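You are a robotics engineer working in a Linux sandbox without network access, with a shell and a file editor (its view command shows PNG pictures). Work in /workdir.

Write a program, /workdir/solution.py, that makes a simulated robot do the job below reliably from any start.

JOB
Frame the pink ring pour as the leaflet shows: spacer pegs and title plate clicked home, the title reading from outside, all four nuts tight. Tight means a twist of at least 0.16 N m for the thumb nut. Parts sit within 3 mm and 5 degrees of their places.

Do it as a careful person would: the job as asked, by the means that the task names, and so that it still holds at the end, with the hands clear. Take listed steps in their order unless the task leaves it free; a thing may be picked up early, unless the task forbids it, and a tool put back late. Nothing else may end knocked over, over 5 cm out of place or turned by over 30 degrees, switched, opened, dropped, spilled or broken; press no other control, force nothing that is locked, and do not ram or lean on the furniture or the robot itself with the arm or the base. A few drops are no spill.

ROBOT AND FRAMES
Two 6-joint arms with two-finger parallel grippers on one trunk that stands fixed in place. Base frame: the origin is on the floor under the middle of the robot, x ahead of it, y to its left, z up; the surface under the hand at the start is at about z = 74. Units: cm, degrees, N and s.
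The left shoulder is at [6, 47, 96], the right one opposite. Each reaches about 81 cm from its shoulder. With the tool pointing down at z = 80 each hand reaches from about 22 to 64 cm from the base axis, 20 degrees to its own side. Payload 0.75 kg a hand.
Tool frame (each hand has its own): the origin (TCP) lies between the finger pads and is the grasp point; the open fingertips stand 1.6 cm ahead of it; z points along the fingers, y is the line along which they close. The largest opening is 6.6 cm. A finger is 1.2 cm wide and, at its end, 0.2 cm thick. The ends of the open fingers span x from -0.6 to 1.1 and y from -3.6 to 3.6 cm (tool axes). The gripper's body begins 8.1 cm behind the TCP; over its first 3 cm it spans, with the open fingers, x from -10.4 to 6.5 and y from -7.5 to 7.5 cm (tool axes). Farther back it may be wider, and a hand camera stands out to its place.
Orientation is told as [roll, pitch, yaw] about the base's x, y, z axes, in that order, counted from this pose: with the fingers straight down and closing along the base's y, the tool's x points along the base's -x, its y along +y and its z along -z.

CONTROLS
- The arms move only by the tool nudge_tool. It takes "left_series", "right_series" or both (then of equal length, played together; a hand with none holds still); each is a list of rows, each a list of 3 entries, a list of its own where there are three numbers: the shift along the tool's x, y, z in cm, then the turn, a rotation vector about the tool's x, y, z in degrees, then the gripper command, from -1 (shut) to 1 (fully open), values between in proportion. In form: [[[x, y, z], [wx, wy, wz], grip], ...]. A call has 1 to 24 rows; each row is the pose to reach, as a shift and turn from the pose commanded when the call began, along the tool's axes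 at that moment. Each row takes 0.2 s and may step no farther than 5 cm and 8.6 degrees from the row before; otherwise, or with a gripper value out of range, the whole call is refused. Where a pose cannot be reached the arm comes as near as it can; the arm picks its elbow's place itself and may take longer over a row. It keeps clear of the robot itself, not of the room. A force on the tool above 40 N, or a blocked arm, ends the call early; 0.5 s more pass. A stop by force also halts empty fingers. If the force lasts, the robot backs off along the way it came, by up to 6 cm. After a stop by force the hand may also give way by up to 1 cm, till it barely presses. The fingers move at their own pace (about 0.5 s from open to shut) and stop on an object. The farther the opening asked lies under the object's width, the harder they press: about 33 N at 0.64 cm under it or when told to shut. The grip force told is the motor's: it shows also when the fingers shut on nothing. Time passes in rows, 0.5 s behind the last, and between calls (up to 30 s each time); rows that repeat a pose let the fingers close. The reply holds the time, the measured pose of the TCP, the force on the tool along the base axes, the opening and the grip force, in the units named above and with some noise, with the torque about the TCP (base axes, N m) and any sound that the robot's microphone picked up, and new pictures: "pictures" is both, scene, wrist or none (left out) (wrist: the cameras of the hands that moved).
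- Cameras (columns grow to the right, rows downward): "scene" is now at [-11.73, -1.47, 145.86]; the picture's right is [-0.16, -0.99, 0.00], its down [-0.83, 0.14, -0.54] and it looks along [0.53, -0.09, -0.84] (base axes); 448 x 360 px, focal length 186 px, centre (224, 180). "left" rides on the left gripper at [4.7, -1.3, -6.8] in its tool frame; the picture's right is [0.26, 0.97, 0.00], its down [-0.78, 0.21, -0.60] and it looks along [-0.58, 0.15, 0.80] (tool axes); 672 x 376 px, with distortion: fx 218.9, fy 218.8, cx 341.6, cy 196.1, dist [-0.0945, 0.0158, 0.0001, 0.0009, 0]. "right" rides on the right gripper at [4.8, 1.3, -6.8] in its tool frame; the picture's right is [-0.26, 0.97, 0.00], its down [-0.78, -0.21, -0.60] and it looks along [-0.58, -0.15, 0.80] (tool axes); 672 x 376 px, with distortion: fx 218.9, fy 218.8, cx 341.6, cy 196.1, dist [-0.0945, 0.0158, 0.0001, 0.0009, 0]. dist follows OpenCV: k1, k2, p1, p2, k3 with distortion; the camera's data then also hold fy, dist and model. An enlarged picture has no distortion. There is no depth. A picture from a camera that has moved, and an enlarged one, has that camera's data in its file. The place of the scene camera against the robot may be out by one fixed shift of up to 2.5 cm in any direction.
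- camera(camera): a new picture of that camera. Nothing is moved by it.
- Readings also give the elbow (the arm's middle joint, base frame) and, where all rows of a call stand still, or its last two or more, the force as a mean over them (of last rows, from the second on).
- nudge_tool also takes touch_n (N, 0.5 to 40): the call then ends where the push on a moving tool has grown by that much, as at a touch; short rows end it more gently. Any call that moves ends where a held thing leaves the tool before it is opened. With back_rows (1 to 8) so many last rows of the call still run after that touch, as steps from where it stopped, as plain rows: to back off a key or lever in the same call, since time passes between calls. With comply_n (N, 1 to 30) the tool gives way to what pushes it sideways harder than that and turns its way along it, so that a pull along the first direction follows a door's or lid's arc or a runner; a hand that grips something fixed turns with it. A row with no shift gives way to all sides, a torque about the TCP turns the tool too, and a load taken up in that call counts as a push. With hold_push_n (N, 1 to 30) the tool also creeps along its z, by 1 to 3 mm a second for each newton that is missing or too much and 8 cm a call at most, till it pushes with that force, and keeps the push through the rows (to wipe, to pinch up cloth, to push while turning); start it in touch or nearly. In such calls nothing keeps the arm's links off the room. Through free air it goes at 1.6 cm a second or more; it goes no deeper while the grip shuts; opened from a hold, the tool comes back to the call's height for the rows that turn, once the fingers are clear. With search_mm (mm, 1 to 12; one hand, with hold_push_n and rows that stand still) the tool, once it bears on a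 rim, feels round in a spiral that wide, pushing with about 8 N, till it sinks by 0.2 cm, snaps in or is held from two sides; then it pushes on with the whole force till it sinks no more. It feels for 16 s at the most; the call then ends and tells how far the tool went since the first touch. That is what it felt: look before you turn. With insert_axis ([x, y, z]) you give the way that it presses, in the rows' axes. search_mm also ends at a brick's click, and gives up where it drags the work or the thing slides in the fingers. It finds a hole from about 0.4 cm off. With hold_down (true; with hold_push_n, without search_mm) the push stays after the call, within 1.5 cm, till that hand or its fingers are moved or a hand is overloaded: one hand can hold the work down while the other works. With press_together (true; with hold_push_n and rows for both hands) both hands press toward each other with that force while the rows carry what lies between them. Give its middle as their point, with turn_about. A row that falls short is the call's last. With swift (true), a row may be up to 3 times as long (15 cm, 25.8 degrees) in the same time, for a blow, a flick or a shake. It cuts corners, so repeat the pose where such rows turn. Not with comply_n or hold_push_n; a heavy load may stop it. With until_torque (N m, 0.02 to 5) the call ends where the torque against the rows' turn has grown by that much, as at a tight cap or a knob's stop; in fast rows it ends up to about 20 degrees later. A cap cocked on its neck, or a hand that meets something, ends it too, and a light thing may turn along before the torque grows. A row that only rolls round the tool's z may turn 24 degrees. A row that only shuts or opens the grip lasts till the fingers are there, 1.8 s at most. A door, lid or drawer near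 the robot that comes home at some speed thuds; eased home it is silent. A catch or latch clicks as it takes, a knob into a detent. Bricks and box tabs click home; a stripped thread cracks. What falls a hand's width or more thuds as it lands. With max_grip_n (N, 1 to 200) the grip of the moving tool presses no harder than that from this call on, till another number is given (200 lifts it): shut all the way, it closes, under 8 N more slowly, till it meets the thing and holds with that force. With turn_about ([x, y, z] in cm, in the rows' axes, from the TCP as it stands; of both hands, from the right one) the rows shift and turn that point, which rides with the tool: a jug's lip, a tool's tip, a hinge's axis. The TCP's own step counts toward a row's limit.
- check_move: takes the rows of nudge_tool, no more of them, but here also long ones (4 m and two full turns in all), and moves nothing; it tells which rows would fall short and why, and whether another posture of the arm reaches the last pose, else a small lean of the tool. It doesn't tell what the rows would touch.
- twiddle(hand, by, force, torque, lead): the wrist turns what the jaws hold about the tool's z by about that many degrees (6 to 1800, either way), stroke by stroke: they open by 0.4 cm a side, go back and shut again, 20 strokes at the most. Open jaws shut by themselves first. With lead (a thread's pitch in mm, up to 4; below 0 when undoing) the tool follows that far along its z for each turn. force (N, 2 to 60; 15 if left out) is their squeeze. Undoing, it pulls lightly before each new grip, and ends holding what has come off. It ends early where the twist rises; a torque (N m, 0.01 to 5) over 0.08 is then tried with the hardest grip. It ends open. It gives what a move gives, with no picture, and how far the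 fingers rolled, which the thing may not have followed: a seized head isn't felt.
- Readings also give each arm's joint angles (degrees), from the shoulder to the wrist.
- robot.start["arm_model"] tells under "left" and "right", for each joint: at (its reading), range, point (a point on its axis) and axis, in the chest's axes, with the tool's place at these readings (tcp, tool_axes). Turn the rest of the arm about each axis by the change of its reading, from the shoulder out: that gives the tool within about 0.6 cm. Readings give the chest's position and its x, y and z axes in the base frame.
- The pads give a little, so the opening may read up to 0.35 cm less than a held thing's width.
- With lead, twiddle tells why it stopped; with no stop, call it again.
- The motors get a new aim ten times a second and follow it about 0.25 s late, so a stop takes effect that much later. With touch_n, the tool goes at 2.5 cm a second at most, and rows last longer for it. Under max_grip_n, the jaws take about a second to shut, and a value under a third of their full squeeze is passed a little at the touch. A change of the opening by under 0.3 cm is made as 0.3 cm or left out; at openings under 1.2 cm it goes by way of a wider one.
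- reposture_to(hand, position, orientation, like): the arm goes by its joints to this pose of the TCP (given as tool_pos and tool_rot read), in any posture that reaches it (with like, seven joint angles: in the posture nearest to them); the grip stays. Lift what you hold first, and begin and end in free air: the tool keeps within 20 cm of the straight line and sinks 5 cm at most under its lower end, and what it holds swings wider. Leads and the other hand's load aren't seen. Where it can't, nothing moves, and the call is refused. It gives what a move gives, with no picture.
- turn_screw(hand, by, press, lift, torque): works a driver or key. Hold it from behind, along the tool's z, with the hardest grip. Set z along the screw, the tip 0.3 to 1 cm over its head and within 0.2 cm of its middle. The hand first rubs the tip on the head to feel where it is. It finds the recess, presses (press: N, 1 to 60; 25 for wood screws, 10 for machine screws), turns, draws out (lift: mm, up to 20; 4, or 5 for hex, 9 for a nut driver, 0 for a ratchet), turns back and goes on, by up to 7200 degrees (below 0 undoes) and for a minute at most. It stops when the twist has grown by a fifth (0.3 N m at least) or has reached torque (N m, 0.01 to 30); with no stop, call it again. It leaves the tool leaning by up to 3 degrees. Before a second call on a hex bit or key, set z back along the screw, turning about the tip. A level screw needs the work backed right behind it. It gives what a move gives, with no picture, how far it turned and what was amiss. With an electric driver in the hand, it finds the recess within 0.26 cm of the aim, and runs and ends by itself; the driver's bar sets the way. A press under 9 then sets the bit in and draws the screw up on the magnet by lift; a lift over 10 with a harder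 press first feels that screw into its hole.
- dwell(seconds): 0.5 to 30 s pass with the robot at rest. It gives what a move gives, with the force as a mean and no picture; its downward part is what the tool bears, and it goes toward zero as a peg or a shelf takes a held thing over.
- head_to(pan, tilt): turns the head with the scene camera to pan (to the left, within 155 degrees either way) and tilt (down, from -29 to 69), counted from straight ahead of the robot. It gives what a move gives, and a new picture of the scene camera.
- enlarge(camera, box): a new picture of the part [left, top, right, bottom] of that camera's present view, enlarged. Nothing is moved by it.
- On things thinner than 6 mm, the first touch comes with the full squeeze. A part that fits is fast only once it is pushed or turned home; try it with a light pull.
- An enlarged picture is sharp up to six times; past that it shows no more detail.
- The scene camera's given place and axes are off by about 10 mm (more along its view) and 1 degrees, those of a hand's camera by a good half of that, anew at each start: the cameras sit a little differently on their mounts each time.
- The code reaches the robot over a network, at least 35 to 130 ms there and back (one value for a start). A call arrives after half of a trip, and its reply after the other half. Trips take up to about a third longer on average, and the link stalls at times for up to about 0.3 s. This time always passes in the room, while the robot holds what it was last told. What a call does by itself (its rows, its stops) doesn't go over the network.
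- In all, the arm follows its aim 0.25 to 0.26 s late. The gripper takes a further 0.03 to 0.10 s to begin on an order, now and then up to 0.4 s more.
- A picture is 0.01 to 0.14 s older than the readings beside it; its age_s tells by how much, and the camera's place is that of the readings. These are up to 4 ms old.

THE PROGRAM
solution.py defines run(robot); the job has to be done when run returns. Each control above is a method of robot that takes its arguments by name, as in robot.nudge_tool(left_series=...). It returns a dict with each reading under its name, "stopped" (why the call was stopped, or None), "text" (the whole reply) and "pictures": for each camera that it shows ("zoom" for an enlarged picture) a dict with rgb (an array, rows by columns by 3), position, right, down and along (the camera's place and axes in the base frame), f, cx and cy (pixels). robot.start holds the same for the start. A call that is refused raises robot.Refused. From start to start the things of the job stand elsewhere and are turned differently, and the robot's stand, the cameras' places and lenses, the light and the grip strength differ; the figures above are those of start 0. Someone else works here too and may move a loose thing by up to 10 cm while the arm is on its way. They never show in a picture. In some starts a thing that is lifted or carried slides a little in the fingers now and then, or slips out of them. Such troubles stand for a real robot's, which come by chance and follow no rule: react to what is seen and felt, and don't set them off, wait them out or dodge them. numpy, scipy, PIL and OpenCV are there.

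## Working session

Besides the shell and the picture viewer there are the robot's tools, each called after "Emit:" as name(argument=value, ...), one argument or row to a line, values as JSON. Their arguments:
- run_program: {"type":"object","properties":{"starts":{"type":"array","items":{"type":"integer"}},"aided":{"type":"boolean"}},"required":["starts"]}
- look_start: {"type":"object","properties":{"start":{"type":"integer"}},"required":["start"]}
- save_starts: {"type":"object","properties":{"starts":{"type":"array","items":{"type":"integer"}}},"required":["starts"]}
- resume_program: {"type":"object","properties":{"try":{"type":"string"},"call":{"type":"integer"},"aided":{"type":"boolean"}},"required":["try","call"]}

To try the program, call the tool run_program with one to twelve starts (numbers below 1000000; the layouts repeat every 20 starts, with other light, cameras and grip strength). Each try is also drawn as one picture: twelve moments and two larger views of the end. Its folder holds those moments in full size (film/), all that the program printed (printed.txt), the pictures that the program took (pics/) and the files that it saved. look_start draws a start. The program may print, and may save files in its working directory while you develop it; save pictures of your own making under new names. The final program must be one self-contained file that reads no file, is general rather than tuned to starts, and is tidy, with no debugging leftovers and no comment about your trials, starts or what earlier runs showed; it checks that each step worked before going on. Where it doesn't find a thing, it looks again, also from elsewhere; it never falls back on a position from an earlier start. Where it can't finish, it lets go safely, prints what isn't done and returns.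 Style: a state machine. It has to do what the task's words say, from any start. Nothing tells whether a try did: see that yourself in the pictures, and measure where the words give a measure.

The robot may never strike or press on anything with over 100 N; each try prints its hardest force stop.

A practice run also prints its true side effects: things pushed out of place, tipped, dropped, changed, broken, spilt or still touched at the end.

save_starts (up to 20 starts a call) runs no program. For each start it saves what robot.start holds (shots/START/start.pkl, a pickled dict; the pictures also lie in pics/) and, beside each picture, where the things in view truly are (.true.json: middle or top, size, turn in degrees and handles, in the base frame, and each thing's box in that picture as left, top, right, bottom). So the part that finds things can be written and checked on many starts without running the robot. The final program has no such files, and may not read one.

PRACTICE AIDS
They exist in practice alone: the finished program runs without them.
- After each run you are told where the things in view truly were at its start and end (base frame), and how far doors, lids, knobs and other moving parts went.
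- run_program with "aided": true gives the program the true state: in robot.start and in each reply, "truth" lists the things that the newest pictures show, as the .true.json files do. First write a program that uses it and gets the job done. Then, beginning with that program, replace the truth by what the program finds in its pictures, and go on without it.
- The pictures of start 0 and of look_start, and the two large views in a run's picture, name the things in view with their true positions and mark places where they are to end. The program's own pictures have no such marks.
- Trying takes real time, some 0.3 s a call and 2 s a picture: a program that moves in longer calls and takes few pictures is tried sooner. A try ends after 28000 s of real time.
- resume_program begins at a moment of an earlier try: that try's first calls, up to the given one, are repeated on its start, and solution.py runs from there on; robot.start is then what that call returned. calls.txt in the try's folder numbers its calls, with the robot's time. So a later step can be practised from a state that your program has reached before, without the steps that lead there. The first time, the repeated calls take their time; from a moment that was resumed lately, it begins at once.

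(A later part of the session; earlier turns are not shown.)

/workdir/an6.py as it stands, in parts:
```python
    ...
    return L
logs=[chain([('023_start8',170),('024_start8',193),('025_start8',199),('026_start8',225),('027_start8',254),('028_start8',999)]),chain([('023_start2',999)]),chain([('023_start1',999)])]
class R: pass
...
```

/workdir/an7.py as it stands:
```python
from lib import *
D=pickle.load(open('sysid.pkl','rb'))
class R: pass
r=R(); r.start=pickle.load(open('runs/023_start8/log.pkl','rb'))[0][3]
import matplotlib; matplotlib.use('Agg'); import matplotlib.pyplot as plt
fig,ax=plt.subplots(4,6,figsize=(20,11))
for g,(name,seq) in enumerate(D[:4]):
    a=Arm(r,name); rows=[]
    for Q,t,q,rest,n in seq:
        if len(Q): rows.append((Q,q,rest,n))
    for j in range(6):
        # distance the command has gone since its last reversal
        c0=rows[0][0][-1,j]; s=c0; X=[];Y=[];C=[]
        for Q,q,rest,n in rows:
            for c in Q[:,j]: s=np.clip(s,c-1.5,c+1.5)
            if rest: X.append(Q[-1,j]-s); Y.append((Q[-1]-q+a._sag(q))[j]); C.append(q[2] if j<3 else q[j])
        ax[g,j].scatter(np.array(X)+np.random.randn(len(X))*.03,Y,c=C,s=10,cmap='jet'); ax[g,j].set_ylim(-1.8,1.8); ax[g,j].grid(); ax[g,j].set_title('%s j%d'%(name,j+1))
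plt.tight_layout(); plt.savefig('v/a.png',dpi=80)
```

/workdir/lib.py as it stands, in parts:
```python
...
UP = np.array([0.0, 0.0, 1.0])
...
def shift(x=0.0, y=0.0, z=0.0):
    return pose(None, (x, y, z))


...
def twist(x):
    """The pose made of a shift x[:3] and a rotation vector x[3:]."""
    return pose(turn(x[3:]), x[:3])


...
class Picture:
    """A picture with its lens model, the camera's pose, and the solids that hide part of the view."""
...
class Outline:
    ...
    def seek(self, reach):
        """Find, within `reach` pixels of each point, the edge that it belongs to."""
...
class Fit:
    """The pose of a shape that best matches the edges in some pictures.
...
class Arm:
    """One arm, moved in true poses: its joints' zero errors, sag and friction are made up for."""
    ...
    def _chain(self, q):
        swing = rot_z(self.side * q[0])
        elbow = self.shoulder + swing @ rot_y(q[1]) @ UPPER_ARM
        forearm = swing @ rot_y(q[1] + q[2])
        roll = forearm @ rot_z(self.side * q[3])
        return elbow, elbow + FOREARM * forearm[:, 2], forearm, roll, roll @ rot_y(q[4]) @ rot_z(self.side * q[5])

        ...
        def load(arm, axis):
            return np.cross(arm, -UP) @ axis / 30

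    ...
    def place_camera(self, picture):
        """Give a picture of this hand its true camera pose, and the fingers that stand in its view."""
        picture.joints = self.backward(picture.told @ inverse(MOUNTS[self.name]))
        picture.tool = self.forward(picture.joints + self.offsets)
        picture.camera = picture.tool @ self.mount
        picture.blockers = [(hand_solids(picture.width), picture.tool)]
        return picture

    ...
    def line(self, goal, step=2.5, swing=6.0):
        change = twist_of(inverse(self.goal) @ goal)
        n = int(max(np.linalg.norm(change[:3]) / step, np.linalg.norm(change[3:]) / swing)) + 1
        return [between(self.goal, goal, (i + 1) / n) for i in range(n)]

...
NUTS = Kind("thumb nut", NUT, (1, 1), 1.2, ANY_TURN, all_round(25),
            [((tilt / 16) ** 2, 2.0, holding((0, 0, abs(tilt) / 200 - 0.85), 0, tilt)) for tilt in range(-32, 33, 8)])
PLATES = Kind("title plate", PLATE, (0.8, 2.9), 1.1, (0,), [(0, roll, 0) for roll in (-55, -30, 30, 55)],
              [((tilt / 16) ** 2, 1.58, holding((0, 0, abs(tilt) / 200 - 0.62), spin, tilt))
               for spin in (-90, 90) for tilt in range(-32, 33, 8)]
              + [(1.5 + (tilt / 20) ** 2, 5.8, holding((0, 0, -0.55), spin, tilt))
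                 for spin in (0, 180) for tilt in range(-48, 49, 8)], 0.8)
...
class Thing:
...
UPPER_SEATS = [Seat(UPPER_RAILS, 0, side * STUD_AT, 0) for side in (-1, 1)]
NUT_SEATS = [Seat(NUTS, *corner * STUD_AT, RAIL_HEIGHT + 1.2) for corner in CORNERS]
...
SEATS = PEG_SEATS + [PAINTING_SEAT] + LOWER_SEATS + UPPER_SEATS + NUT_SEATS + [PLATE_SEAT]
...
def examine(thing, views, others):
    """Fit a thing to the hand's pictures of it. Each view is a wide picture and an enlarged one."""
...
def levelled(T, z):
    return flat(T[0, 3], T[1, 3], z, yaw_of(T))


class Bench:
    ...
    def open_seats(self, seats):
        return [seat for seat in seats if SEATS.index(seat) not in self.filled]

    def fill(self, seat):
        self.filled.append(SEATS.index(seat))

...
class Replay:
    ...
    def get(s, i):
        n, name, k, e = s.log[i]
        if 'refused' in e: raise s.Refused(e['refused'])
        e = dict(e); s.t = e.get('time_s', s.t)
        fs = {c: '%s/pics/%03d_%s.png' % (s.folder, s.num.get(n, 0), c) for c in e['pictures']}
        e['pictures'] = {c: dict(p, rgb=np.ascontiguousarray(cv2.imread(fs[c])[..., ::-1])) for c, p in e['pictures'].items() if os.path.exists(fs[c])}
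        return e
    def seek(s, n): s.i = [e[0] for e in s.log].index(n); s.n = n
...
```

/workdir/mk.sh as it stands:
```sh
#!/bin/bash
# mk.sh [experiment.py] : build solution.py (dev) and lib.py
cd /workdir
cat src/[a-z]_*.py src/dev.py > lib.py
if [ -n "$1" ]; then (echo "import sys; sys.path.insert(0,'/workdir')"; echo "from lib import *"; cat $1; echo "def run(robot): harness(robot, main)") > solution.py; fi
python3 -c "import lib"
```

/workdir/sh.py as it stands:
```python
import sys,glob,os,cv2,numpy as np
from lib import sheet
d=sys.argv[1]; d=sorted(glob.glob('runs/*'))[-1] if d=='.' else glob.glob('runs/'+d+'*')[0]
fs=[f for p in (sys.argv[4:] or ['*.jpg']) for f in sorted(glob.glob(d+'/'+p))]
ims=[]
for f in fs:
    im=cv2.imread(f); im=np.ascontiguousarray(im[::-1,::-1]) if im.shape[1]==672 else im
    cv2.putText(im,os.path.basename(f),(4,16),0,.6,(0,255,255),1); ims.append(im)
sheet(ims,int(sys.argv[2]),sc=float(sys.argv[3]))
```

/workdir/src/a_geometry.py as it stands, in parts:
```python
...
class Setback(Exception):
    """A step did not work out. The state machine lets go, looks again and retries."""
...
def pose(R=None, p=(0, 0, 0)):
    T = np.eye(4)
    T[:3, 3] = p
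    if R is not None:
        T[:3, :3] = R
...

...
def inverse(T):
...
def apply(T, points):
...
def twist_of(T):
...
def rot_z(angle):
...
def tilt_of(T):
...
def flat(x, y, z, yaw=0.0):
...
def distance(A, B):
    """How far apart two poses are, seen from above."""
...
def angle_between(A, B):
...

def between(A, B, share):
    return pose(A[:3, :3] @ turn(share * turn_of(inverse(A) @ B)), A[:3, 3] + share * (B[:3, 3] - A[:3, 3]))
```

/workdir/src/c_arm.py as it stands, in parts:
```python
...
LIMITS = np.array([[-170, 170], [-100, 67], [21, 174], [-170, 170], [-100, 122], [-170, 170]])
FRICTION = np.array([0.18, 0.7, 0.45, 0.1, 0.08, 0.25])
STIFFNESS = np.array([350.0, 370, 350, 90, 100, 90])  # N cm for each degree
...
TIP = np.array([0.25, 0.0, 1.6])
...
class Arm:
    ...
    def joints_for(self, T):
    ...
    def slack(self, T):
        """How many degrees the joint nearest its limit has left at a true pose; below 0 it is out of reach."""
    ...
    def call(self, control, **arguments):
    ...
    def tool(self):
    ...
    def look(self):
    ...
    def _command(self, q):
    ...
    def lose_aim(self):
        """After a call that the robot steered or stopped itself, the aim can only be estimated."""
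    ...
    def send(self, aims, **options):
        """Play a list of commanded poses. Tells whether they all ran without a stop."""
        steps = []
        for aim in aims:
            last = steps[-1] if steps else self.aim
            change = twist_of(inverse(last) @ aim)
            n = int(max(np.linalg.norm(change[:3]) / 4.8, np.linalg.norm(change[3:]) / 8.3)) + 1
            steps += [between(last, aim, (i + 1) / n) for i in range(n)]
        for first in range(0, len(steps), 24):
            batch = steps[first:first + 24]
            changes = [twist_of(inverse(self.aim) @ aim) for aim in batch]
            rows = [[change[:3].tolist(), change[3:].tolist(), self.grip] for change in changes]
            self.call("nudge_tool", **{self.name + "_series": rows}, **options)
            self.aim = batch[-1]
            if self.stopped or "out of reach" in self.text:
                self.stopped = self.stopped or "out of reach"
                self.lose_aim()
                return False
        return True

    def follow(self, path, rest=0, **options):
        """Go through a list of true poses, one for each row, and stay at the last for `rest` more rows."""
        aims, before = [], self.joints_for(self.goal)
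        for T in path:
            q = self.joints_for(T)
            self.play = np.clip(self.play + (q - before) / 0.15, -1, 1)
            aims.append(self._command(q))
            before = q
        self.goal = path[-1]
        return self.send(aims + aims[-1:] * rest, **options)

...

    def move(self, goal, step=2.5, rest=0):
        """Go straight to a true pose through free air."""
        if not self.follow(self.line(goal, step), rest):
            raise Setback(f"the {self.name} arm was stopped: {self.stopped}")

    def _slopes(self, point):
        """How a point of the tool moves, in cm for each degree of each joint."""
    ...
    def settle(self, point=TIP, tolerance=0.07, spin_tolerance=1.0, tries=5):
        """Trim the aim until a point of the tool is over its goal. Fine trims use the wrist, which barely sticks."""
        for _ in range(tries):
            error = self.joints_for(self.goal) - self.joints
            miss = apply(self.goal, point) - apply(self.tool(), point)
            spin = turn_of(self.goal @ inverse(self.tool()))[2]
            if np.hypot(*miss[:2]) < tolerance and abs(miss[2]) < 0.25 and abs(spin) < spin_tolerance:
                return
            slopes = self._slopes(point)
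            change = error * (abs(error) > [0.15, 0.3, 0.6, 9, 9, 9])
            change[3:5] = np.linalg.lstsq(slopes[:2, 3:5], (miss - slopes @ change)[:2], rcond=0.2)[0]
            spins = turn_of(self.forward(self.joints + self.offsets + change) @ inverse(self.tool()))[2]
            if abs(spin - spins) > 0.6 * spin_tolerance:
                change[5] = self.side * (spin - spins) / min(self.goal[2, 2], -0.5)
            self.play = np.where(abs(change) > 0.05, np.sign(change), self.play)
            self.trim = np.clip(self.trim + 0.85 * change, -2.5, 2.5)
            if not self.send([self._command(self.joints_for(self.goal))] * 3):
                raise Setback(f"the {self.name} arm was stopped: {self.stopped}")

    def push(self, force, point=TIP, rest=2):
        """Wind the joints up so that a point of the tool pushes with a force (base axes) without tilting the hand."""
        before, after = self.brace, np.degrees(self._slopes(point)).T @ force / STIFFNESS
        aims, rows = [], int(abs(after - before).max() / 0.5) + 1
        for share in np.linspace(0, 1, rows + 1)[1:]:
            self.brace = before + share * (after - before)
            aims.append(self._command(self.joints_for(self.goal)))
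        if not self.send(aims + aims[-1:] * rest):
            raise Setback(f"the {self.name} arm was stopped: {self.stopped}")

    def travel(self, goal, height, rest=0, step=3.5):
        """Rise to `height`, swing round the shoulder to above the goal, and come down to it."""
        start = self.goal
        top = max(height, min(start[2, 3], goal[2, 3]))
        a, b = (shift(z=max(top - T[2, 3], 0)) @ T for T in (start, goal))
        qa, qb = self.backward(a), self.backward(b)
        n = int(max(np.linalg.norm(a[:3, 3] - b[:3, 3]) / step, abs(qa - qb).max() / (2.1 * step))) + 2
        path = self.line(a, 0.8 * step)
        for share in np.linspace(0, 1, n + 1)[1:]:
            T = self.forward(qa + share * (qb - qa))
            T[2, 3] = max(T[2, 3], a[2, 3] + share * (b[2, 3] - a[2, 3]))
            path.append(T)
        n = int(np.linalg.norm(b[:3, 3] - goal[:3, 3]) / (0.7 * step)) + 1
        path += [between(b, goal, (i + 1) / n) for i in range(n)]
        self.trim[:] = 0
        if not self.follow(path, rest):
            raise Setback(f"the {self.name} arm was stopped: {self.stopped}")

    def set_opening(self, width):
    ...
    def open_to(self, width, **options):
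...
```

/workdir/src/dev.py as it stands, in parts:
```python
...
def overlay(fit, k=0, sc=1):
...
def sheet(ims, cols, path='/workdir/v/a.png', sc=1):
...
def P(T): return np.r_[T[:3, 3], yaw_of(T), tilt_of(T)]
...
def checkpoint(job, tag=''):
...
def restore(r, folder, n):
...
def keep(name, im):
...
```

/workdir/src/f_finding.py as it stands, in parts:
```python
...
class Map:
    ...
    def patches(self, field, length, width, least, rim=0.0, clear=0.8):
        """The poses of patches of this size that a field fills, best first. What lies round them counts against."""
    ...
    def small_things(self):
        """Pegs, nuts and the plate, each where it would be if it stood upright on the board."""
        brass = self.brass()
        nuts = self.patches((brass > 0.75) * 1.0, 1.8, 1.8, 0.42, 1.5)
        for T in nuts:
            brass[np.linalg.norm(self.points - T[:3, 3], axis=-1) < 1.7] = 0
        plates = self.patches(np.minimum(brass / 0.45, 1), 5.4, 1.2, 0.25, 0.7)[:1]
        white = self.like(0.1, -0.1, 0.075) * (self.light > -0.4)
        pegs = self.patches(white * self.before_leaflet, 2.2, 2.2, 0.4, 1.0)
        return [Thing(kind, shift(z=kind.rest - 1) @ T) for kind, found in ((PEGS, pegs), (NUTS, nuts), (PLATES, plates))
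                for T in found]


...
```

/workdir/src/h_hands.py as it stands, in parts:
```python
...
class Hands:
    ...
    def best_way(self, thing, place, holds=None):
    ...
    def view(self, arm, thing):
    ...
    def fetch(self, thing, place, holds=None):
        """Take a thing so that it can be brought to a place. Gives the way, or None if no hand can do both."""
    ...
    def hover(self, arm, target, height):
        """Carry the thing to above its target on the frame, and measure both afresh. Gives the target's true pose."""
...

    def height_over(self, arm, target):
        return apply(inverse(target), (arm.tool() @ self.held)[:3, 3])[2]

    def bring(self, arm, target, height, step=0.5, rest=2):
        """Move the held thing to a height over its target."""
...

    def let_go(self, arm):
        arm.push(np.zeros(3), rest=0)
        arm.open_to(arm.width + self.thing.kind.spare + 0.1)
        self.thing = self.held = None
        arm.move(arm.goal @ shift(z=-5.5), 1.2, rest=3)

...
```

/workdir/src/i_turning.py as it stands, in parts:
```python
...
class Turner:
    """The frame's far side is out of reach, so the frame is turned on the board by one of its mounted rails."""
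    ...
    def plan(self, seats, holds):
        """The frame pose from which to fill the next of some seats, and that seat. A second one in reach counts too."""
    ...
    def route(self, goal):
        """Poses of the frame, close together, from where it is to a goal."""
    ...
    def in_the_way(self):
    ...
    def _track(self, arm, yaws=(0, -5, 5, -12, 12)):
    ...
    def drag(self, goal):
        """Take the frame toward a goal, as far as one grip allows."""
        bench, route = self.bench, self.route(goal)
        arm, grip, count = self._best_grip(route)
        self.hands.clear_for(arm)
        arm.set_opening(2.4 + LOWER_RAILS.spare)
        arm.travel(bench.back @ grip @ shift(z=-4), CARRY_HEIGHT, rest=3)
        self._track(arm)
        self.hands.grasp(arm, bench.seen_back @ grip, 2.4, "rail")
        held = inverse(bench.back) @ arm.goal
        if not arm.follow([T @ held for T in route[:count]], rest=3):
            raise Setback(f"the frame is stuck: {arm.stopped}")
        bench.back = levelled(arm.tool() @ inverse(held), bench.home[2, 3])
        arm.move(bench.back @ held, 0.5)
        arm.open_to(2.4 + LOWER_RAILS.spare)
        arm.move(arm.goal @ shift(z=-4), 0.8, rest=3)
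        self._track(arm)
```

View /workdir/v/a.png

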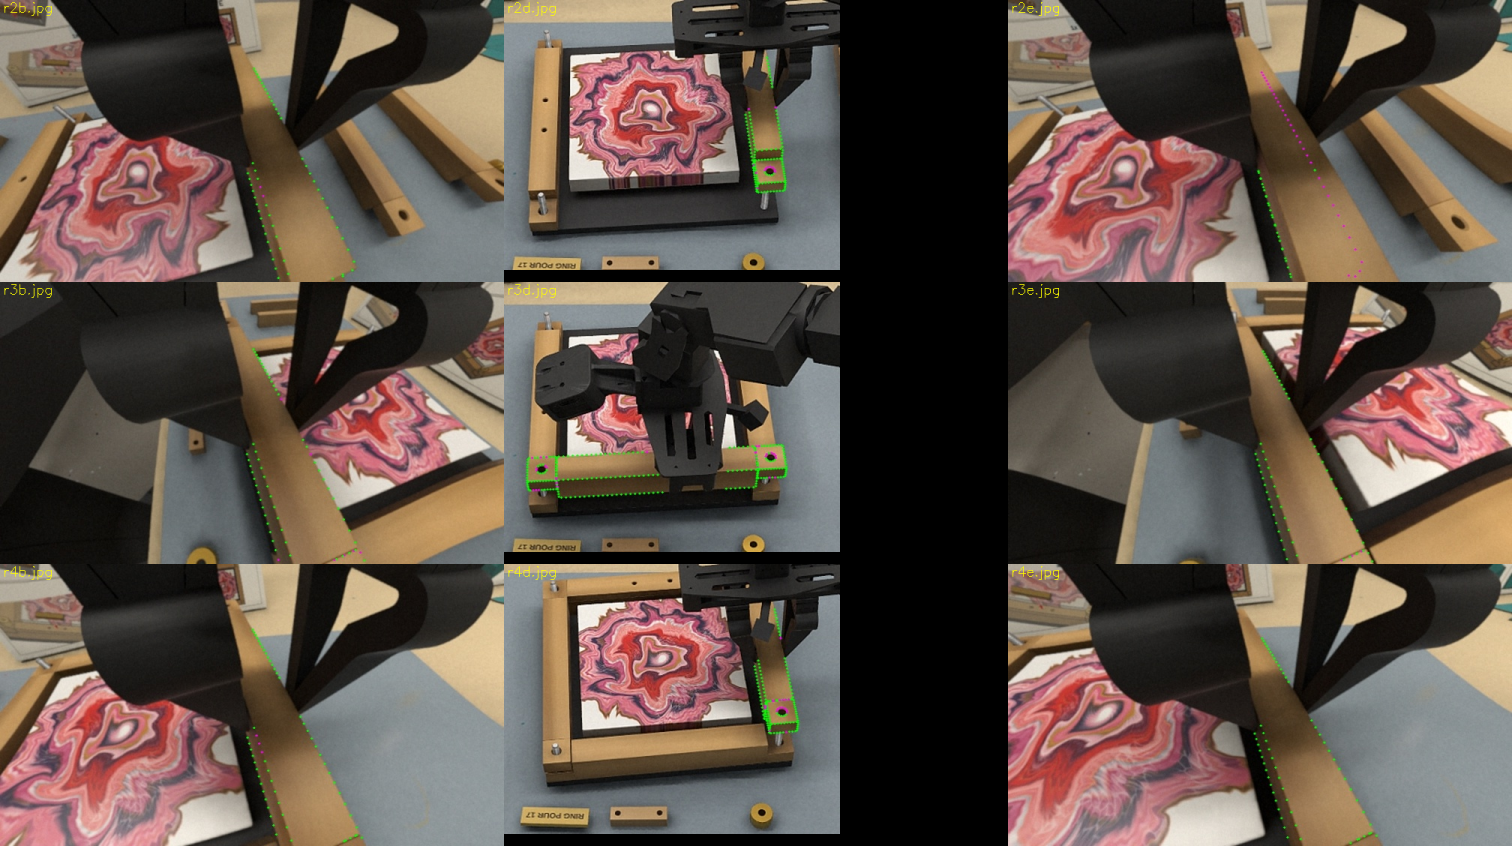

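```bash
cd /workdir; python3 - <<'E'
s=open('an7.py').read()
s=s.replace("import matplotlib; matplotlib.use('Agg'); import matplotlib.pyplot as plt\nfig,ax=plt.subplots(4,6,figsize=(20,11))","ims=[]")
a=s.index("        ax[g,j]")
s=s[:a]+'''        im=np.full((230,240,3),255,np.uint8)
        for v in(-1,-.5,0,.5,1): cv2.line(im,(0,int(115-v*70)),(240,int(115-v*70)),(200,200,200)); cv2.line(im,(int(120+v*70),0),(int(120+v*70),230),(200,200,200))
        C=np.array(C); C=cv2.applyColorMap(np.uint8(255*(C-C.min())/(np.ptp(C)+1e-6))[None],cv2.COLORMAP_JET)[0]
        for x,y,c in zip(X,Y,C): cv2.circle(im,(int(120+(x+np.random.randn()*.04)*70),int(115-y*70)),2,c.tolist(),-1)
        cv2.putText(im,'%s j%d'%(name,j+1),(2,14),0,.5,0); ims.append(im)
sheet(ims,6)
'''
open('an7.py','w').write(s)
E
python3 an7.py
```

```text
(no output)
```

View /workdir/v/a.png

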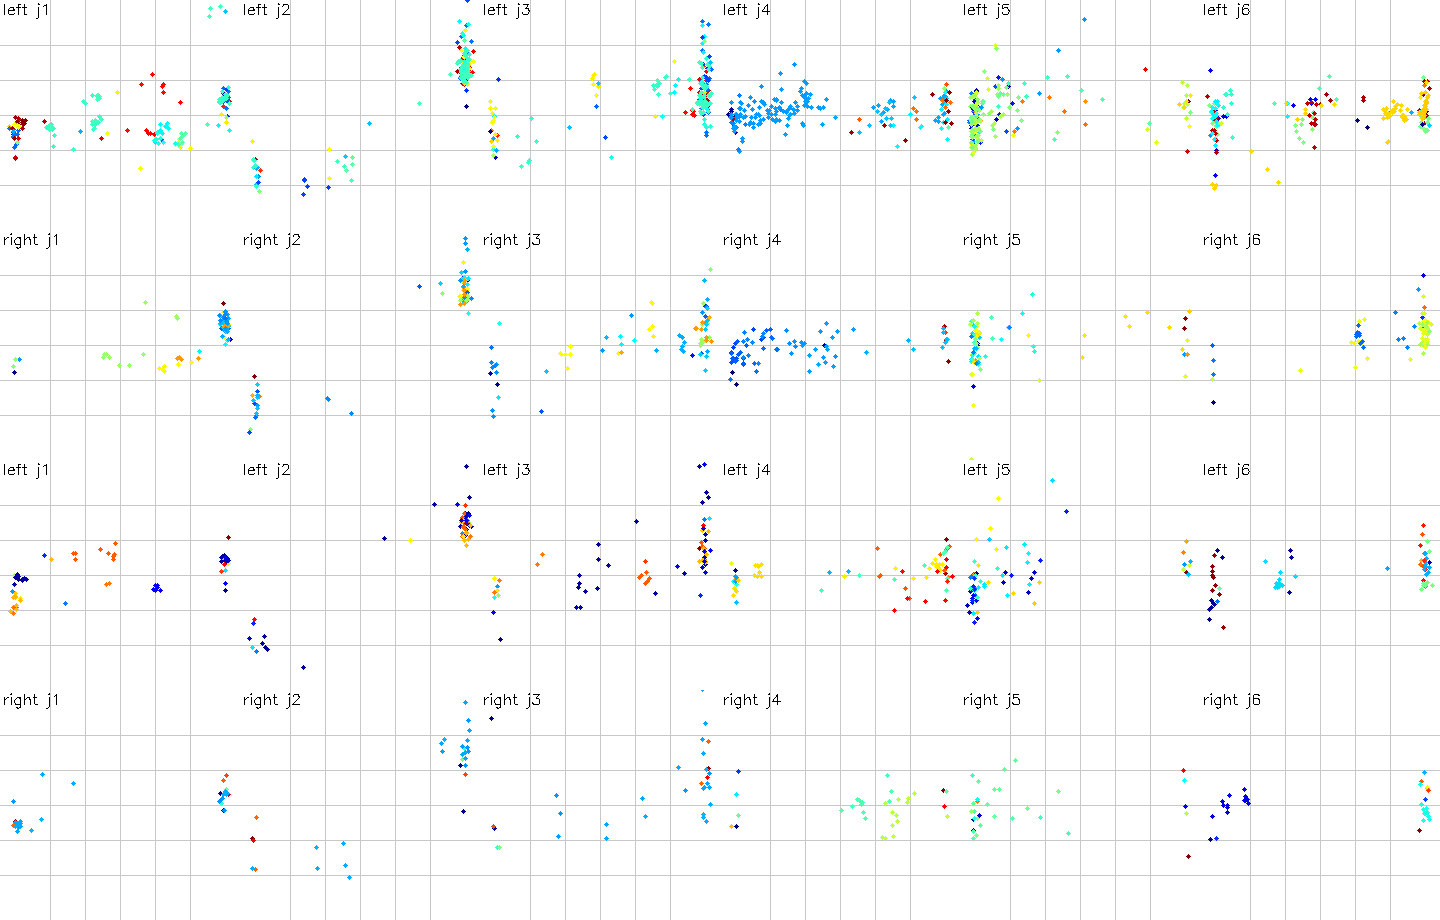

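```bash
cd /workdir; cat > an8.py <<'E'
from lib import *
D=pickle.load(open('sysid.pkl','rb'))
class R: pass
r=R(); r.start=pickle.load(open('runs/023_start8/log.pkl','rb'))[0][3]
def feats(a,q):
    elbow,wrist,fore,roll,R=a._chain(q); ld=lambda v,ax:np.cross(v,-UP)@ax/30; p=fore[:,1]; h=10*R[:,2]; x=5*R[:,0]
    return [[1],[1,ld(elbow-a.shoulder,p),ld(wrist-elbow,p),ld(h,p)],[1,ld(wrist-elbow,p),ld(h,p)],[1,ld(h,a.side*fore[:,2]),ld(x,a.side*fore[:,2])],[1,ld(h,roll[:,1]),ld(x,roll[:,1])],[1,ld(x,a.side*R[:,2])]]
S=[]
for name,seq in D:
    a=Arm(r,name); S.append([(Q,t,q,rest,feats(a,q)) for Q,t,q,rest,n in seq])
for j in range(6):
    res=[]
    for f in (0.05,.1,.15,.2,.3,.4,.5,.6,.7,.8,1,1.2):
      for tau in(0.5,1,2,4,8,16,1e9):
        A=[];y=[];G=[]
        for g,seq in enumerate(S):
            s=c=seq[0][0][0,j]; t0=seq[0][1]
            for Q,t,q,rest,ft in seq:
                idle=max(t-t0-0.2*len(Q)-0.5,0); t0=t; s=c+(s-c)*np.exp(-idle/tau)
                for c in Q[:,j]: s=np.clip(s,c-f,c+f); s=c+(s-c)*np.exp(-0.2/tau)
                s=c+(s-c)*np.exp(-0.25/tau)
                if rest and len(Q): A.append(ft[j]); y.append(q[j]-s); G.append(g)
        A=np.array(A);y=np.array(y); w=np.ones(len(y))
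        for _ in range(4): co=np.linalg.lstsq(A*w[:,None],y*w,rcond=None)[0]; e=y-A@co; w=1/np.sqrt(1+(e/.3)**2)
        res.append((np.median(abs(e))*1.48,f,tau,co))
    b=min(res,key=lambda x:x[0]); n=min([x for x in res if x[2]>1e8],key=lambda x:x[0])
    print(j+1,'creep %.3f f=%.2f tau=%g'%b[:3],b[3],'| none %.3f f=%.2f'%n[:2],n[3])
E
python3 an8.py
```

```text
1 creep 0.100 f=0.30 tau=16 [0.01] | none 0.113 f=0.20 [0.]
2 creep 0.157 f=0.80 tau=16 [ 0.61  0.83 -0.03  0.08] | none 0.180 f=0.70 [ 0.62  0.85 -0.05  0.03]
3 creep 0.229 f=0.60 tau=2 [-0.02  0.67 -0.4 ] | none 0.284 f=0.30 [ 0.07  0.62 -0.72]
4 creep 0.155 f=0.50 tau=1 [-0.01  1.17 -0.04] | none 0.165 f=0.05 [-0.01  1.48 -0.01]
5 creep 0.269 f=0.30 tau=0.5 [-0.02  1.07 -0.04] | none 0.276 f=0.05 [-0.03  1.02 -0.06]
6 creep 0.167 f=0.60 tau=2 [ 0.01 -0.18] | none 0.200 f=0.10 [-0.02  0.28]
```

```bash
cd /workdir; python3 - <<'E'
p='src/c_arm.py'; s=open(p).read()
s=s.replace("FRICTION = np.array([0.18, 0.7, 0.45, 0.1, 0.08, 0.25])","FRICTION = np.array([0.21, 0.72, 0.33, 0.08, 0.08, 0.18])")
s=s.replace('''    def move(self, goal, step=2.5, rest=0):
        """Go straight to a true pose through free air."""
        if not self.follow(self.line(goal, step), rest):
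            raise Setback(f"the {self.name} arm was stopped: {self.stopped}")
''','''    def move(self, goal, step=2.5, rest=0):
        """Go straight to a true pose."""
        self.follow(self.line(goal, step), rest)
''')
s=s.replace('''"""Play a list of commanded poses. Tells whether they all ran without a stop."""''','''"""Play a list of commanded poses."""''')
s=s.replace('''                self.stopped = self.stopped or "out of reach"
                self.lose_aim()
                return False
        return True
''','''                self.lose_aim()
                raise Setback(f"the {self.name} arm was stopped: {self.stopped or 'out of reach'}")
''')
s=s.replace("return self.send(aims + aims[-1:] * rest, **options)","self.send(aims + aims[-1:] * rest, **options)")
s=s.replace('''            if not self.send([self._command(self.joints_for(self.goal))] * 3):
                raise Setback(f"the {self.name} arm was stopped: {self.stopped}")
''','''            self.send([self._command(self.joints_for(self.goal))] * 3)

    def wiggle(self, radius, spin=0.0, point=TIP):
        """Circle a point of the tool twice round its goal, by the wrist alone."""
        slopes, aims = np.linalg.pinv(self._slopes(point)[:2, 3:5], 0.2), []
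        for k in range(1, 19):
            size = min(k / 8, 1) * (k < 17)
            offset = slopes @ rot_z(45 * k)[:2, 0] * radius * size
            aims.append(self._command(self.joints_for(self.goal) + [0, 0, 0, *offset, size * spin * np.sin(1.3 * k)]))
        self.send(aims)
''')
s=s.replace('''        if not self.send(aims + aims[-1:] * rest):
            raise Setback(f"the {self.name} arm was stopped: {self.stopped}")
''','''        self.send(aims + aims[-1:] * rest)
''')
s=s.replace('''        if not self.follow(path, rest):
            raise Setback(f"the {self.name} arm was stopped: {self.stopped}")
''','''        self.follow(path, rest)
''')
s=s.replace("abs(miss[2]) < 0.25 and","abs(miss[2]) < 0.35 and").replace("[0.15, 0.3, 0.6, 9, 9, 9]","[0.2, 0.4, 0.8, 9, 9, 9]")
open(p,'w').write(s)

p='src/f_finding.py'; s=open(p).read()
s=s.replace("plates = self.patches(np.minimum(brass / 0.45, 1), 5.4, 1.2, 0.25, 0.7)[:1]","plates = [T @ flat(0, 0, 0, 90) for T in self.patches(np.minimum(brass / 0.45, 1), 5.4, 1.2, 0.25, 0.7)[:1]]")
open(p,'w').write(s)

p='src/i_turning.py'; s=open(p).read()
a=s.index("        if not arm.follow([T @ held"); b=s.index("        arm.open_to(2.4 + LOWER")
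s=s[:a]+'''        arm.follow([T @ held for T in route[:count]], rest=3)
        for nudges in range(3):
            bench.back = levelled(arm.tool() @ inverse(held), bench.home[2, 3])
            self._track(arm)
            pull = goal @ inverse(bench.back) @ arm.goal
            if count < len(route) or nudges == 2 or near(bench.back, goal, 0.6, 2.5) or arm.slack(pull) < 5:
                break
            arm.move(pull, 0.6, rest=3)
        arm.move(bench.back @ held, 0.6)
'''+s[b:]
open(p,'w').write(s)
p='src/a_geometry.py'; s=open(p).read()
s=s.replace('''def between(A''','''def near(A, B, length, angle):
    return distance(A, B) < length and angle_between(A, B) < angle


def between(A''')
open(p,'w').write(s)

p='src/h_hands.py'; s=open(p).read()
s=s.replace('''    def height_over(self, arm, target):
        return apply(inverse(target), (arm.tool() @ self.held)[:3, 3])[2]
''','''    def height_over(self, arm, target):
        """How far the fingertips are above where they will be when the thing is at its target."""
        return apply(inverse(target) @ arm.tool(), TIP)[2] - apply(inverse(self.held), TIP)[2]
''')
s=s.replace('''    def let_go(self, arm):''','''    def feel_down(self, arm, target, depth, spin=0.0):
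        """Lower the held thing to a height over its target, wiggling where it sticks. Tells whether it got there."""
        height, wiggles = self.height_over(arm, target), 0
        while height > depth + 0.15 and wiggles < 3:
            before = height
            self.bring(arm, target, max(height - 1.0, depth - 0.45), 0.25)
            height = self.height_over(arm, target)
            if height > max(before - 0.35, depth + 0.15):
                arm.wiggle(0.4 + 0.15 * wiggles, spin)
                height = self.height_over(arm, target)
                wiggles += height > before - 0.35
        return height <= depth + 0.15

    def let_go(self, arm):''')
open(p,'w').write(s)
E
cat > x1.py <<'E'
def main(robot):
    job=restore(robot,'028_start8',464); b,h=job.bench,job.hands; a=job.right
    seat=b.open_seats(UPPER_SEATS)[0]; shape=seat.kind.shape
    S=min([b.seen_back@seat.pose@t for t in seat.kind.turns],key=lambda T:angle_between(T,a.tool()@h.held))
    def ends(S,T): return (apply(inverse(S)@T,[(-9.8,0,0),(9.8,0,0)])-[(-9.8,0,0),(9.8,0,0)]).ravel()
    old=Arm.send
    def send(a,aims,**k): old(a,aims,**k); print('  n',len(aims),'h %.2f'%(h.height_over(a,S) if h.thing else 0),apply(a.tool(),TIP)-apply(a.goal,TIP),a.force)
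    Arm.send=send
    print(h.feel_down(a,S,0,1.0))
    h.let_go(a); b.fill(seat)
    w=a.look(); f=Fit([w],shape,S,(.3,.3,.3,3,3,3)); print('seated',ends(S,f.pose),f.quality)
    Arm.send=old
    for t in b.loose:
        if t.kind is PLATES: t.pose=t.pose@flat(0,0,0,90)
    checkpoint(job,'rails')
    tu=Turner(h); NUT_HOLDS=[(0,2.0,NUTS.holds[4][2])]
    back,seat=tu.plan(NUT_SEATS,NUT_HOLDS); print(P(back),P(back@seat.pose),tu.in_the_way())
    while not near(b.back,back,1.2,6): tu.drag(back); print(P(b.back))
    things=[t for t in b.loose if t.kind is NUTS]
    thing=min(things,key=lambda t:getattr(h.best_way(t,b.back@seat.pose,NUT_HOLDS),'cost',99))
    way=h.fetch(thing,b.back@seat.pose,NUT_HOLDS); a=way.arm; print(way.cost,P(thing.pose),h.fit.quality); keep('a',overlay(h.fit))
    S=h.hover(a,way.target,1.9); print('in hand',h.held[:3,3],tilt_of(h.held),h.fit.quality,b.fit.quality); keep('b',overlay(h.fit)); keep('c',overlay(b.fit))
    job.S=S; job.seat=SEATS.index(seat); job.a=a
    checkpoint(job,'nuthover')
    h.bring(a,S,1.6); a.settle(h.held[:3,3],0.05); print(twist_of(inverse(S)@a.tool()@h.held))
    h.bring(a,S,0.4,0.25); print(twist_of(inverse(S)@a.tool()@h.held),a.force)
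    w=h.view(a,Thing(NUTS,a.tool()@h.held)); keep('d',w[1].rgb[...,::-1])
    checkpoint(job,'nuton')
    for k in range(4):
        r=a.call('twiddle',hand=a.name,by=1800,lead=1.0,torque=0.22); print(twist_of(inverse(S)@a.tool()@h.held),a.force,a.joints,r['text'][-400:])
        keep('e%d'%k,h.view(a,Thing(NUTS,S))[1].rgb[...,::-1])
        if 'twist' in r['text']: break
E
./mk.sh x1.py
```

```text
(no output)
```

Emit:
resume_program(
  try="028_start8",
  call=464,
)

```text
start 8: the program ran to its end; ended at 694 s after 17 calls; force stops 0; side effects: none; picture: runs/029_start8/film.png
truly, at the start (base frame, cm): frame back middle [46.8, 4.0, 77.0], turned -90.0 degrees; pink ring pour middle [49.7, 27.5, 77.9], turned -90.0 degrees; drilled rail middle [48.8, -23.2, 76.0], turned -180.0 degrees; plain rail middle [48.8, -12.0, 76.0], turned -180.0 degrees; plain rail middle [48.8, -17.6, 76.0], turned -180.0 degrees; plain rail middle [48.8, -28.8, 76.0], turned -180.0 degrees; spacer peg middle [38.8, 40.3, 75.9], turned 105.0 degrees; spacer peg middle [29.3, 35.3, 75.9], turned -41.0 degrees; spacer peg middle [33.0, 42.8, 75.3], turned 115.0 degrees; spacer peg middle [32.2, 28.5, 75.9], turned -66.0 degrees; thumb nut middle [31.4, -6.6, 75.2], turned -82.0 degrees; thumb nut middle [40.1, -35.0, 74.9], turned 0.0 degrees; thumb nut middle [30.7, -34.9, 74.9], turned 126.0 degrees; thumb nut middle [29.5, -26.8, 75.2], turned 148.0 degrees; title plate middle [31.3, 11.2, 75.1], turned 88.0 degrees; framing work board middle [45.0, 4.0, 75.5], turned -90.0 degrees
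truly, at the end (base frame, cm): frame back middle [46.2, 2.2, 77.0], turned 95.0 degrees; pink ring pour middle [46.2, 2.2, 77.4], turned 95.0 degrees; drilled rail middle [56.0, 3.1, 77.1], turned 95.0 degrees; plain rail middle [36.4, 1.4, 77.1], turned 95.0 degrees; plain rail middle [45.5, 12.0, 77.1], turned -175.0 degrees; plain rail middle [47.8, -7.3, 79.5], turned -175.0 degrees; thumb nut middle [31.4, -6.6, 75.2], turned -82.0 degrees; thumb nut middle [40.1, -35.0, 74.9], turned 0.0 degrees; thumb nut middle [30.7, -35.0, 74.9], turned 125.0 degrees; thumb nut middle [29.5, -26.8, 75.2], turned 148.0 degrees; title plate middle [31.3, 11.2, 75.1], turned 88.0 degrees; framing work board middle [45.0, 4.0, 75.5], turned -90.0 degrees
CRASH ch
    self.inspect(way.arm, thing, way.pick @ shift(z=-6), views)
    ~~~~~~~~~~~~^^^^^^^^^^^^^^^^^^^^^^^^^^^^^^^^^^^^^^^^^^^^^^^
  File "/workdir/lib.py", line 1228, in inspect
    raise Setback(f"the {thing.kind.name} is not where it was seen")
lib.Setback: the thumb nut is not where it was seen
```

```bash
cd /workdir; cat $(ls -d runs/* | tail -1)/out.txt; python3 sh.py . 3 0.75
```

```text
  n 5 h 2.41 [-0.14 -0.15  0.32] [-0.9  0.1  1.1]
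  n 5 h 2.22 [-0.09 -0.1   0.81] [-4.7 -5.2  7.3]
  n 18 h 2.20 [-0.    0.06  0.79] [-4.8 -6.3  6.3]
  n 3 h 2.19 [0.01 0.07 0.99] [-6.7 -7.5  8.9]
  n 18 h 2.16 [-0.02  0.13  0.95] [-2.4 -2.3 10. ]
  n 3 h 2.15 [-0.02  0.14  1.  ] [-0.6 -1.8 10.8]
  n 18 h 2.08 [0.22 0.19 0.93] [ 3.6  2.3 10.7]
False
  n 1 h 2.08 [0.22 0.2  0.92] [ 3.7  2.9 10. ]
  n 2 h 1.46 [-0.16  0.06  0.31] [ 0.3 -0.1  2.2]
  n 8 h 0.00 [-0.22 -0.12  0.02] [ 1.1  0.2 -3.4]
seated [ 0.16 -0.11 -0.44  0.13 -0.15  0.75] 0.39156626506024095
== #475 684s rails
[  46.64    1.9    75.65 -174.81    0.  ] [  37.76   -8.74   79.65 -174.81    0.  ] []
Traceback (most recent call last):
  File "/workdir/lib.py", line 1544, in harness
    try: main(r)
         ~~~~^^^
  File "solution.py", line 23, in main
    way=h.fetch(thing,b.back@seat.pose,NUT_HOLDS); a=way.arm; print(way.cost,P(thing.pose),h.fit.quality); keep('a',overlay(h.fit))
  File "/workdir/lib.py", line 1237, in fetch
    self.inspect(way.arm, thing, way.pick @ shift(z=-6), views)
    ~~~~~~~~~~~~^^^^^^^^^^^^^^^^^^^^^^^^^^^^^^^^^^^^^^^^^^^^^^^
  File "/workdir/lib.py", line 1228, in inspect
    raise Setback(f"the {thing.kind.name} is not where it was seen")
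lib.Setback: the thumb nut is not where it was seenTraceback (most recent call last):
  File "/workdir/sh.py", line 9, in <module>
    sheet(ims,int(sys.argv[2]),sc=float(sys.argv[3]))
    ~~~~~^^^^^^^^^^^^^^^^^^^^^^^^^^^^^^^^^^^^^^^^^^^^
  File "/workdir/lib.py", line 1522, in sheet
    H = max(i.shape[0] for i in ims); W = max(i.shape[1] for i in ims); rows = -(-len(ims) // cols)
ValueError: max() iterable argument is empty
```

```bash
cd /workdir; ls runs/029_start8/pics runs/029_start8/film; python3 sh.py . 2 1 'pics/*.png'
```

```text
runs/029_start8/film:
00_359s.png
01_379s.png
02_401s.png
03_447s.png
04_473s.png
05_499s.png
06_526s.png
07_555s.png
08_585s.png
09_650s.png
10_689s.png
11_694s.png

runs/029_start8/pics:
521_zoom.json
521_zoom.png
532_right.json
532_right.png
535_right.json
535_right.png
536_zoom.json
536_zoom.png
538_right.json
538_right.png
539_zoom.json
539_zoom.png
```

View /workdir/v/a.png

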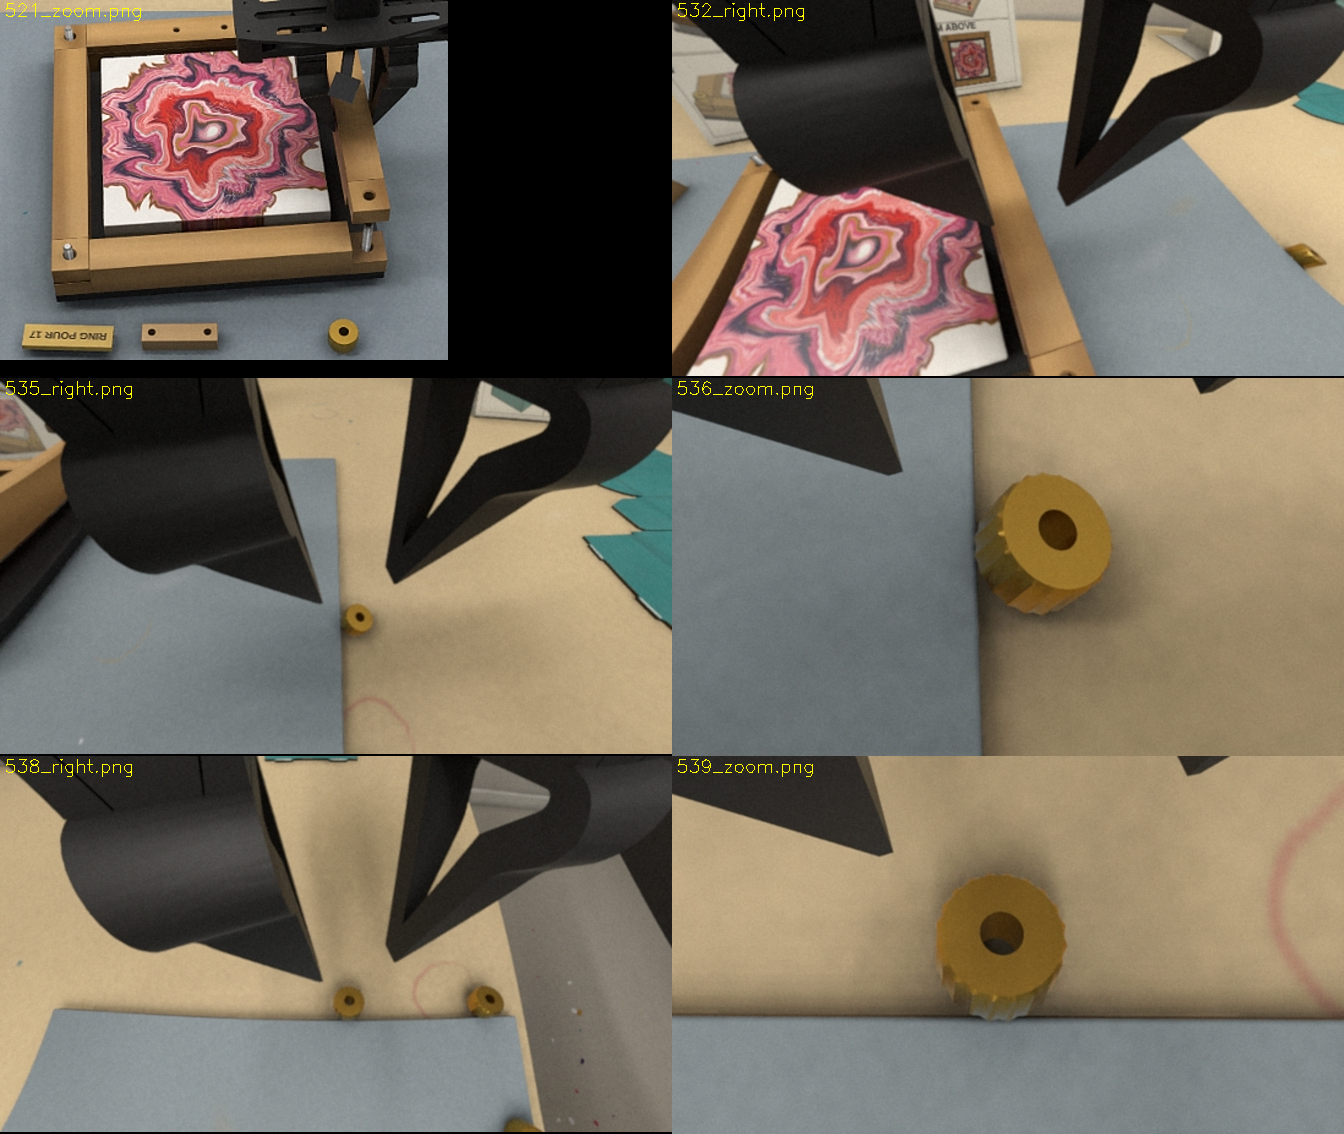

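```bash
cd /workdir; cat > an5.py <<'E'
from lib import *
ims=[]
def pic(folder,n,job,name):
    r=Replay('runs/'+folder); r.seek(n); e=r.get(r.i); a=job.right if name=='right' else job.left
    d=list(e['pictures'].values())[0]; p=Picture(d); p.width=[x[3][name+'_width'] for x in r.log[:r.i+1] if name+'_width' in x[3]][-1]; return a.place_camera(p)
log=pickle.load(open('runs/028_start8/log.pkl','rb')); print([(e[0],e[1]) for e in log if e[1] in('camera','enlarge') and e[0]>325])
for ck,ns in((344,(336,343)),(376,(368,375,378,380)),(464,(456,463,466))):
    job=restore(None,'028_start8',ck); h,b=job.hands,job.bench; shape=h.thing.kind.shape
    for n in ns:
        w=pic('028_start8',n,job,'right'); G=w.tool@h.held
        yaxis=w.tool[:3,1]; roll=np.degrees(np.arcsin(G[:3,2]@yaxis)); 
        f=Fit([w],shape,G,(.3,.3,.3,5,5,3),(8,5,3,2))
        G0=G@shift(z=2.8)@twist([0,0,0,roll*np.sign(G[:3,1]@yaxis),0,0])@shift(z=-2.8)
        f0=Fit([w],shape,G0,(.3,.3,.3,.05,5,3),(8,5,3,2))
        I=inverse(w.tool)
        print(n,'free roll %.1f world %.1f'%(np.degrees(np.arcsin(f.pose[:3,2]@yaxis)),np.degrees(np.arcsin(f.pose[2,1]))),apply(I@f.pose,(0,0,1.85)),'q %.2f'%f.quality,np.sqrt(np.diag(f.spread)),'| fixed %.1f'%np.degrees(np.arcsin(f0.pose[:3,2]@yaxis)),apply(I@f0.pose,(0,0,1.85)),'q %.2f'%f0.quality)
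        if n in(368,456): ims+=[overlay(f,0,2)[::-1,::-1][250:,500:1100],overlay(f0,0,2)[::-1,::-1][250:,500:1100]]
job=restore(None,'029_start8',475); log=pickle.load(open('runs/029_start8/log.pkl','rb')); ns=[e[0] for e in log if e[1] in('camera','enlarge')][-4:]
ps=[pic('029_start8',n,job,'right') for n in ns]
t=min([t for t in job.bench.loose if t.kind is NUTS],key=lambda t:np.linalg.norm(t.pose[:2,3]-[40,-35]))
for vs in([ps[:2]],[ps[2:]],[ps[:2],ps[2:]]):
    f=examine(t,vs,()); print(P(f.pose),f.quality); t.pose=f.pose; ims.append(overlay(f,len(vs)-1))
sheet([np.ascontiguousarray(i) for i in ims],4,sc=.7)
E
python3 an5.py
```

```text
[(326, 'camera'), (329, 'camera'), (336, 'camera'), (343, 'camera'), (344, 'enlarge'), (346, 'camera'), (348, 'camera'), (352, 'camera'), (354, 'camera'), (368, 'camera'), (375, 'camera'), (376, 'enlarge'), (378, 'camera'), (380, 'camera'), (384, 'camera'), (387, 'camera'), (403, 'camera'), (406, 'camera'), (420, 'camera'), (422, 'camera'), (430, 'camera'), (432, 'camera'), (442, 'camera'), (445, 'camera'), (456, 'camera'), (463, 'camera'), (464, 'enlarge'), (466, 'camera'), (468, 'camera'), (472, 'camera')]
336 free roll -1.0 world 1.1 [-2.26 -0.02  1.35] q 0.97 [0.03 0.04 0.09 0.34 0.8  0.39] | fixed -0.0 [-2.28  0.02  1.28] q 0.83
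343 free roll -0.9 world -0.3 [-2.25 -0.01  1.34] q 0.97 [0.03 0.04 0.09 0.33 0.81 0.4 ] | fixed -0.0 [-2.27  0.02  1.26] q 0.83
368 free roll -2.3 world 2.9 [-2.28  0.01  1.25] q 0.89 [0.03 0.04 0.08 0.3  0.77 0.39] | fixed -0.0 [-2.26 -0.05  1.34] q 0.71
375 free roll -2.0 world -0.5 [-2.27 -0.    1.24] q 0.90 [0.03 0.04 0.08 0.31 0.78 0.4 ] | fixed -0.0 [-2.26 -0.06  1.33] q 0.70
378 free roll -1.2 world -1.5 [-2.28 -0.01  1.21] q 0.95 [0.02 0.04 0.08 0.29 0.73 0.36] | fixed -0.0 [-2.31  0.03  1.12] q 0.76
380 free roll -0.9 world -1.8 [-2.29 -0.01  1.22] q 0.95 [0.03 0.04 0.07 0.28 0.69 0.35] | fixed -0.0 [-2.29  0.01  1.18] q 0.95
456 free roll -2.4 world 2.6 [-2.18 -0.01  1.28] q 0.95 [0.03 0.05 0.09 0.34 0.83 0.44] | fixed -0.0 [-2.16 -0.07  1.38] q 0.72
463 free roll -2.3 world -0.3 [-2.18 -0.01  1.28] q 0.98 [0.03 0.05 0.09 0.35 0.84 0.45] | fixed -0.0 [-2.17 -0.04  1.32] q 0.77
466 free roll -1.9 world -0.6 [-2.18  0.    1.27] q 0.97 [0.03 0.05 0.09 0.34 0.84 0.44] | fixed 0.0 [-2.23  0.07  1.12] q 0.86
[ 39.86 -35.54  75.34  -0.18  18.89] 0.8311688311688312
[ 39.8  -35.59  75.19  -2.71  16.93] 0.8157894736842105
[ 39.85 -35.55  75.4   -2.77  16.09] 0.5761589403973509
```

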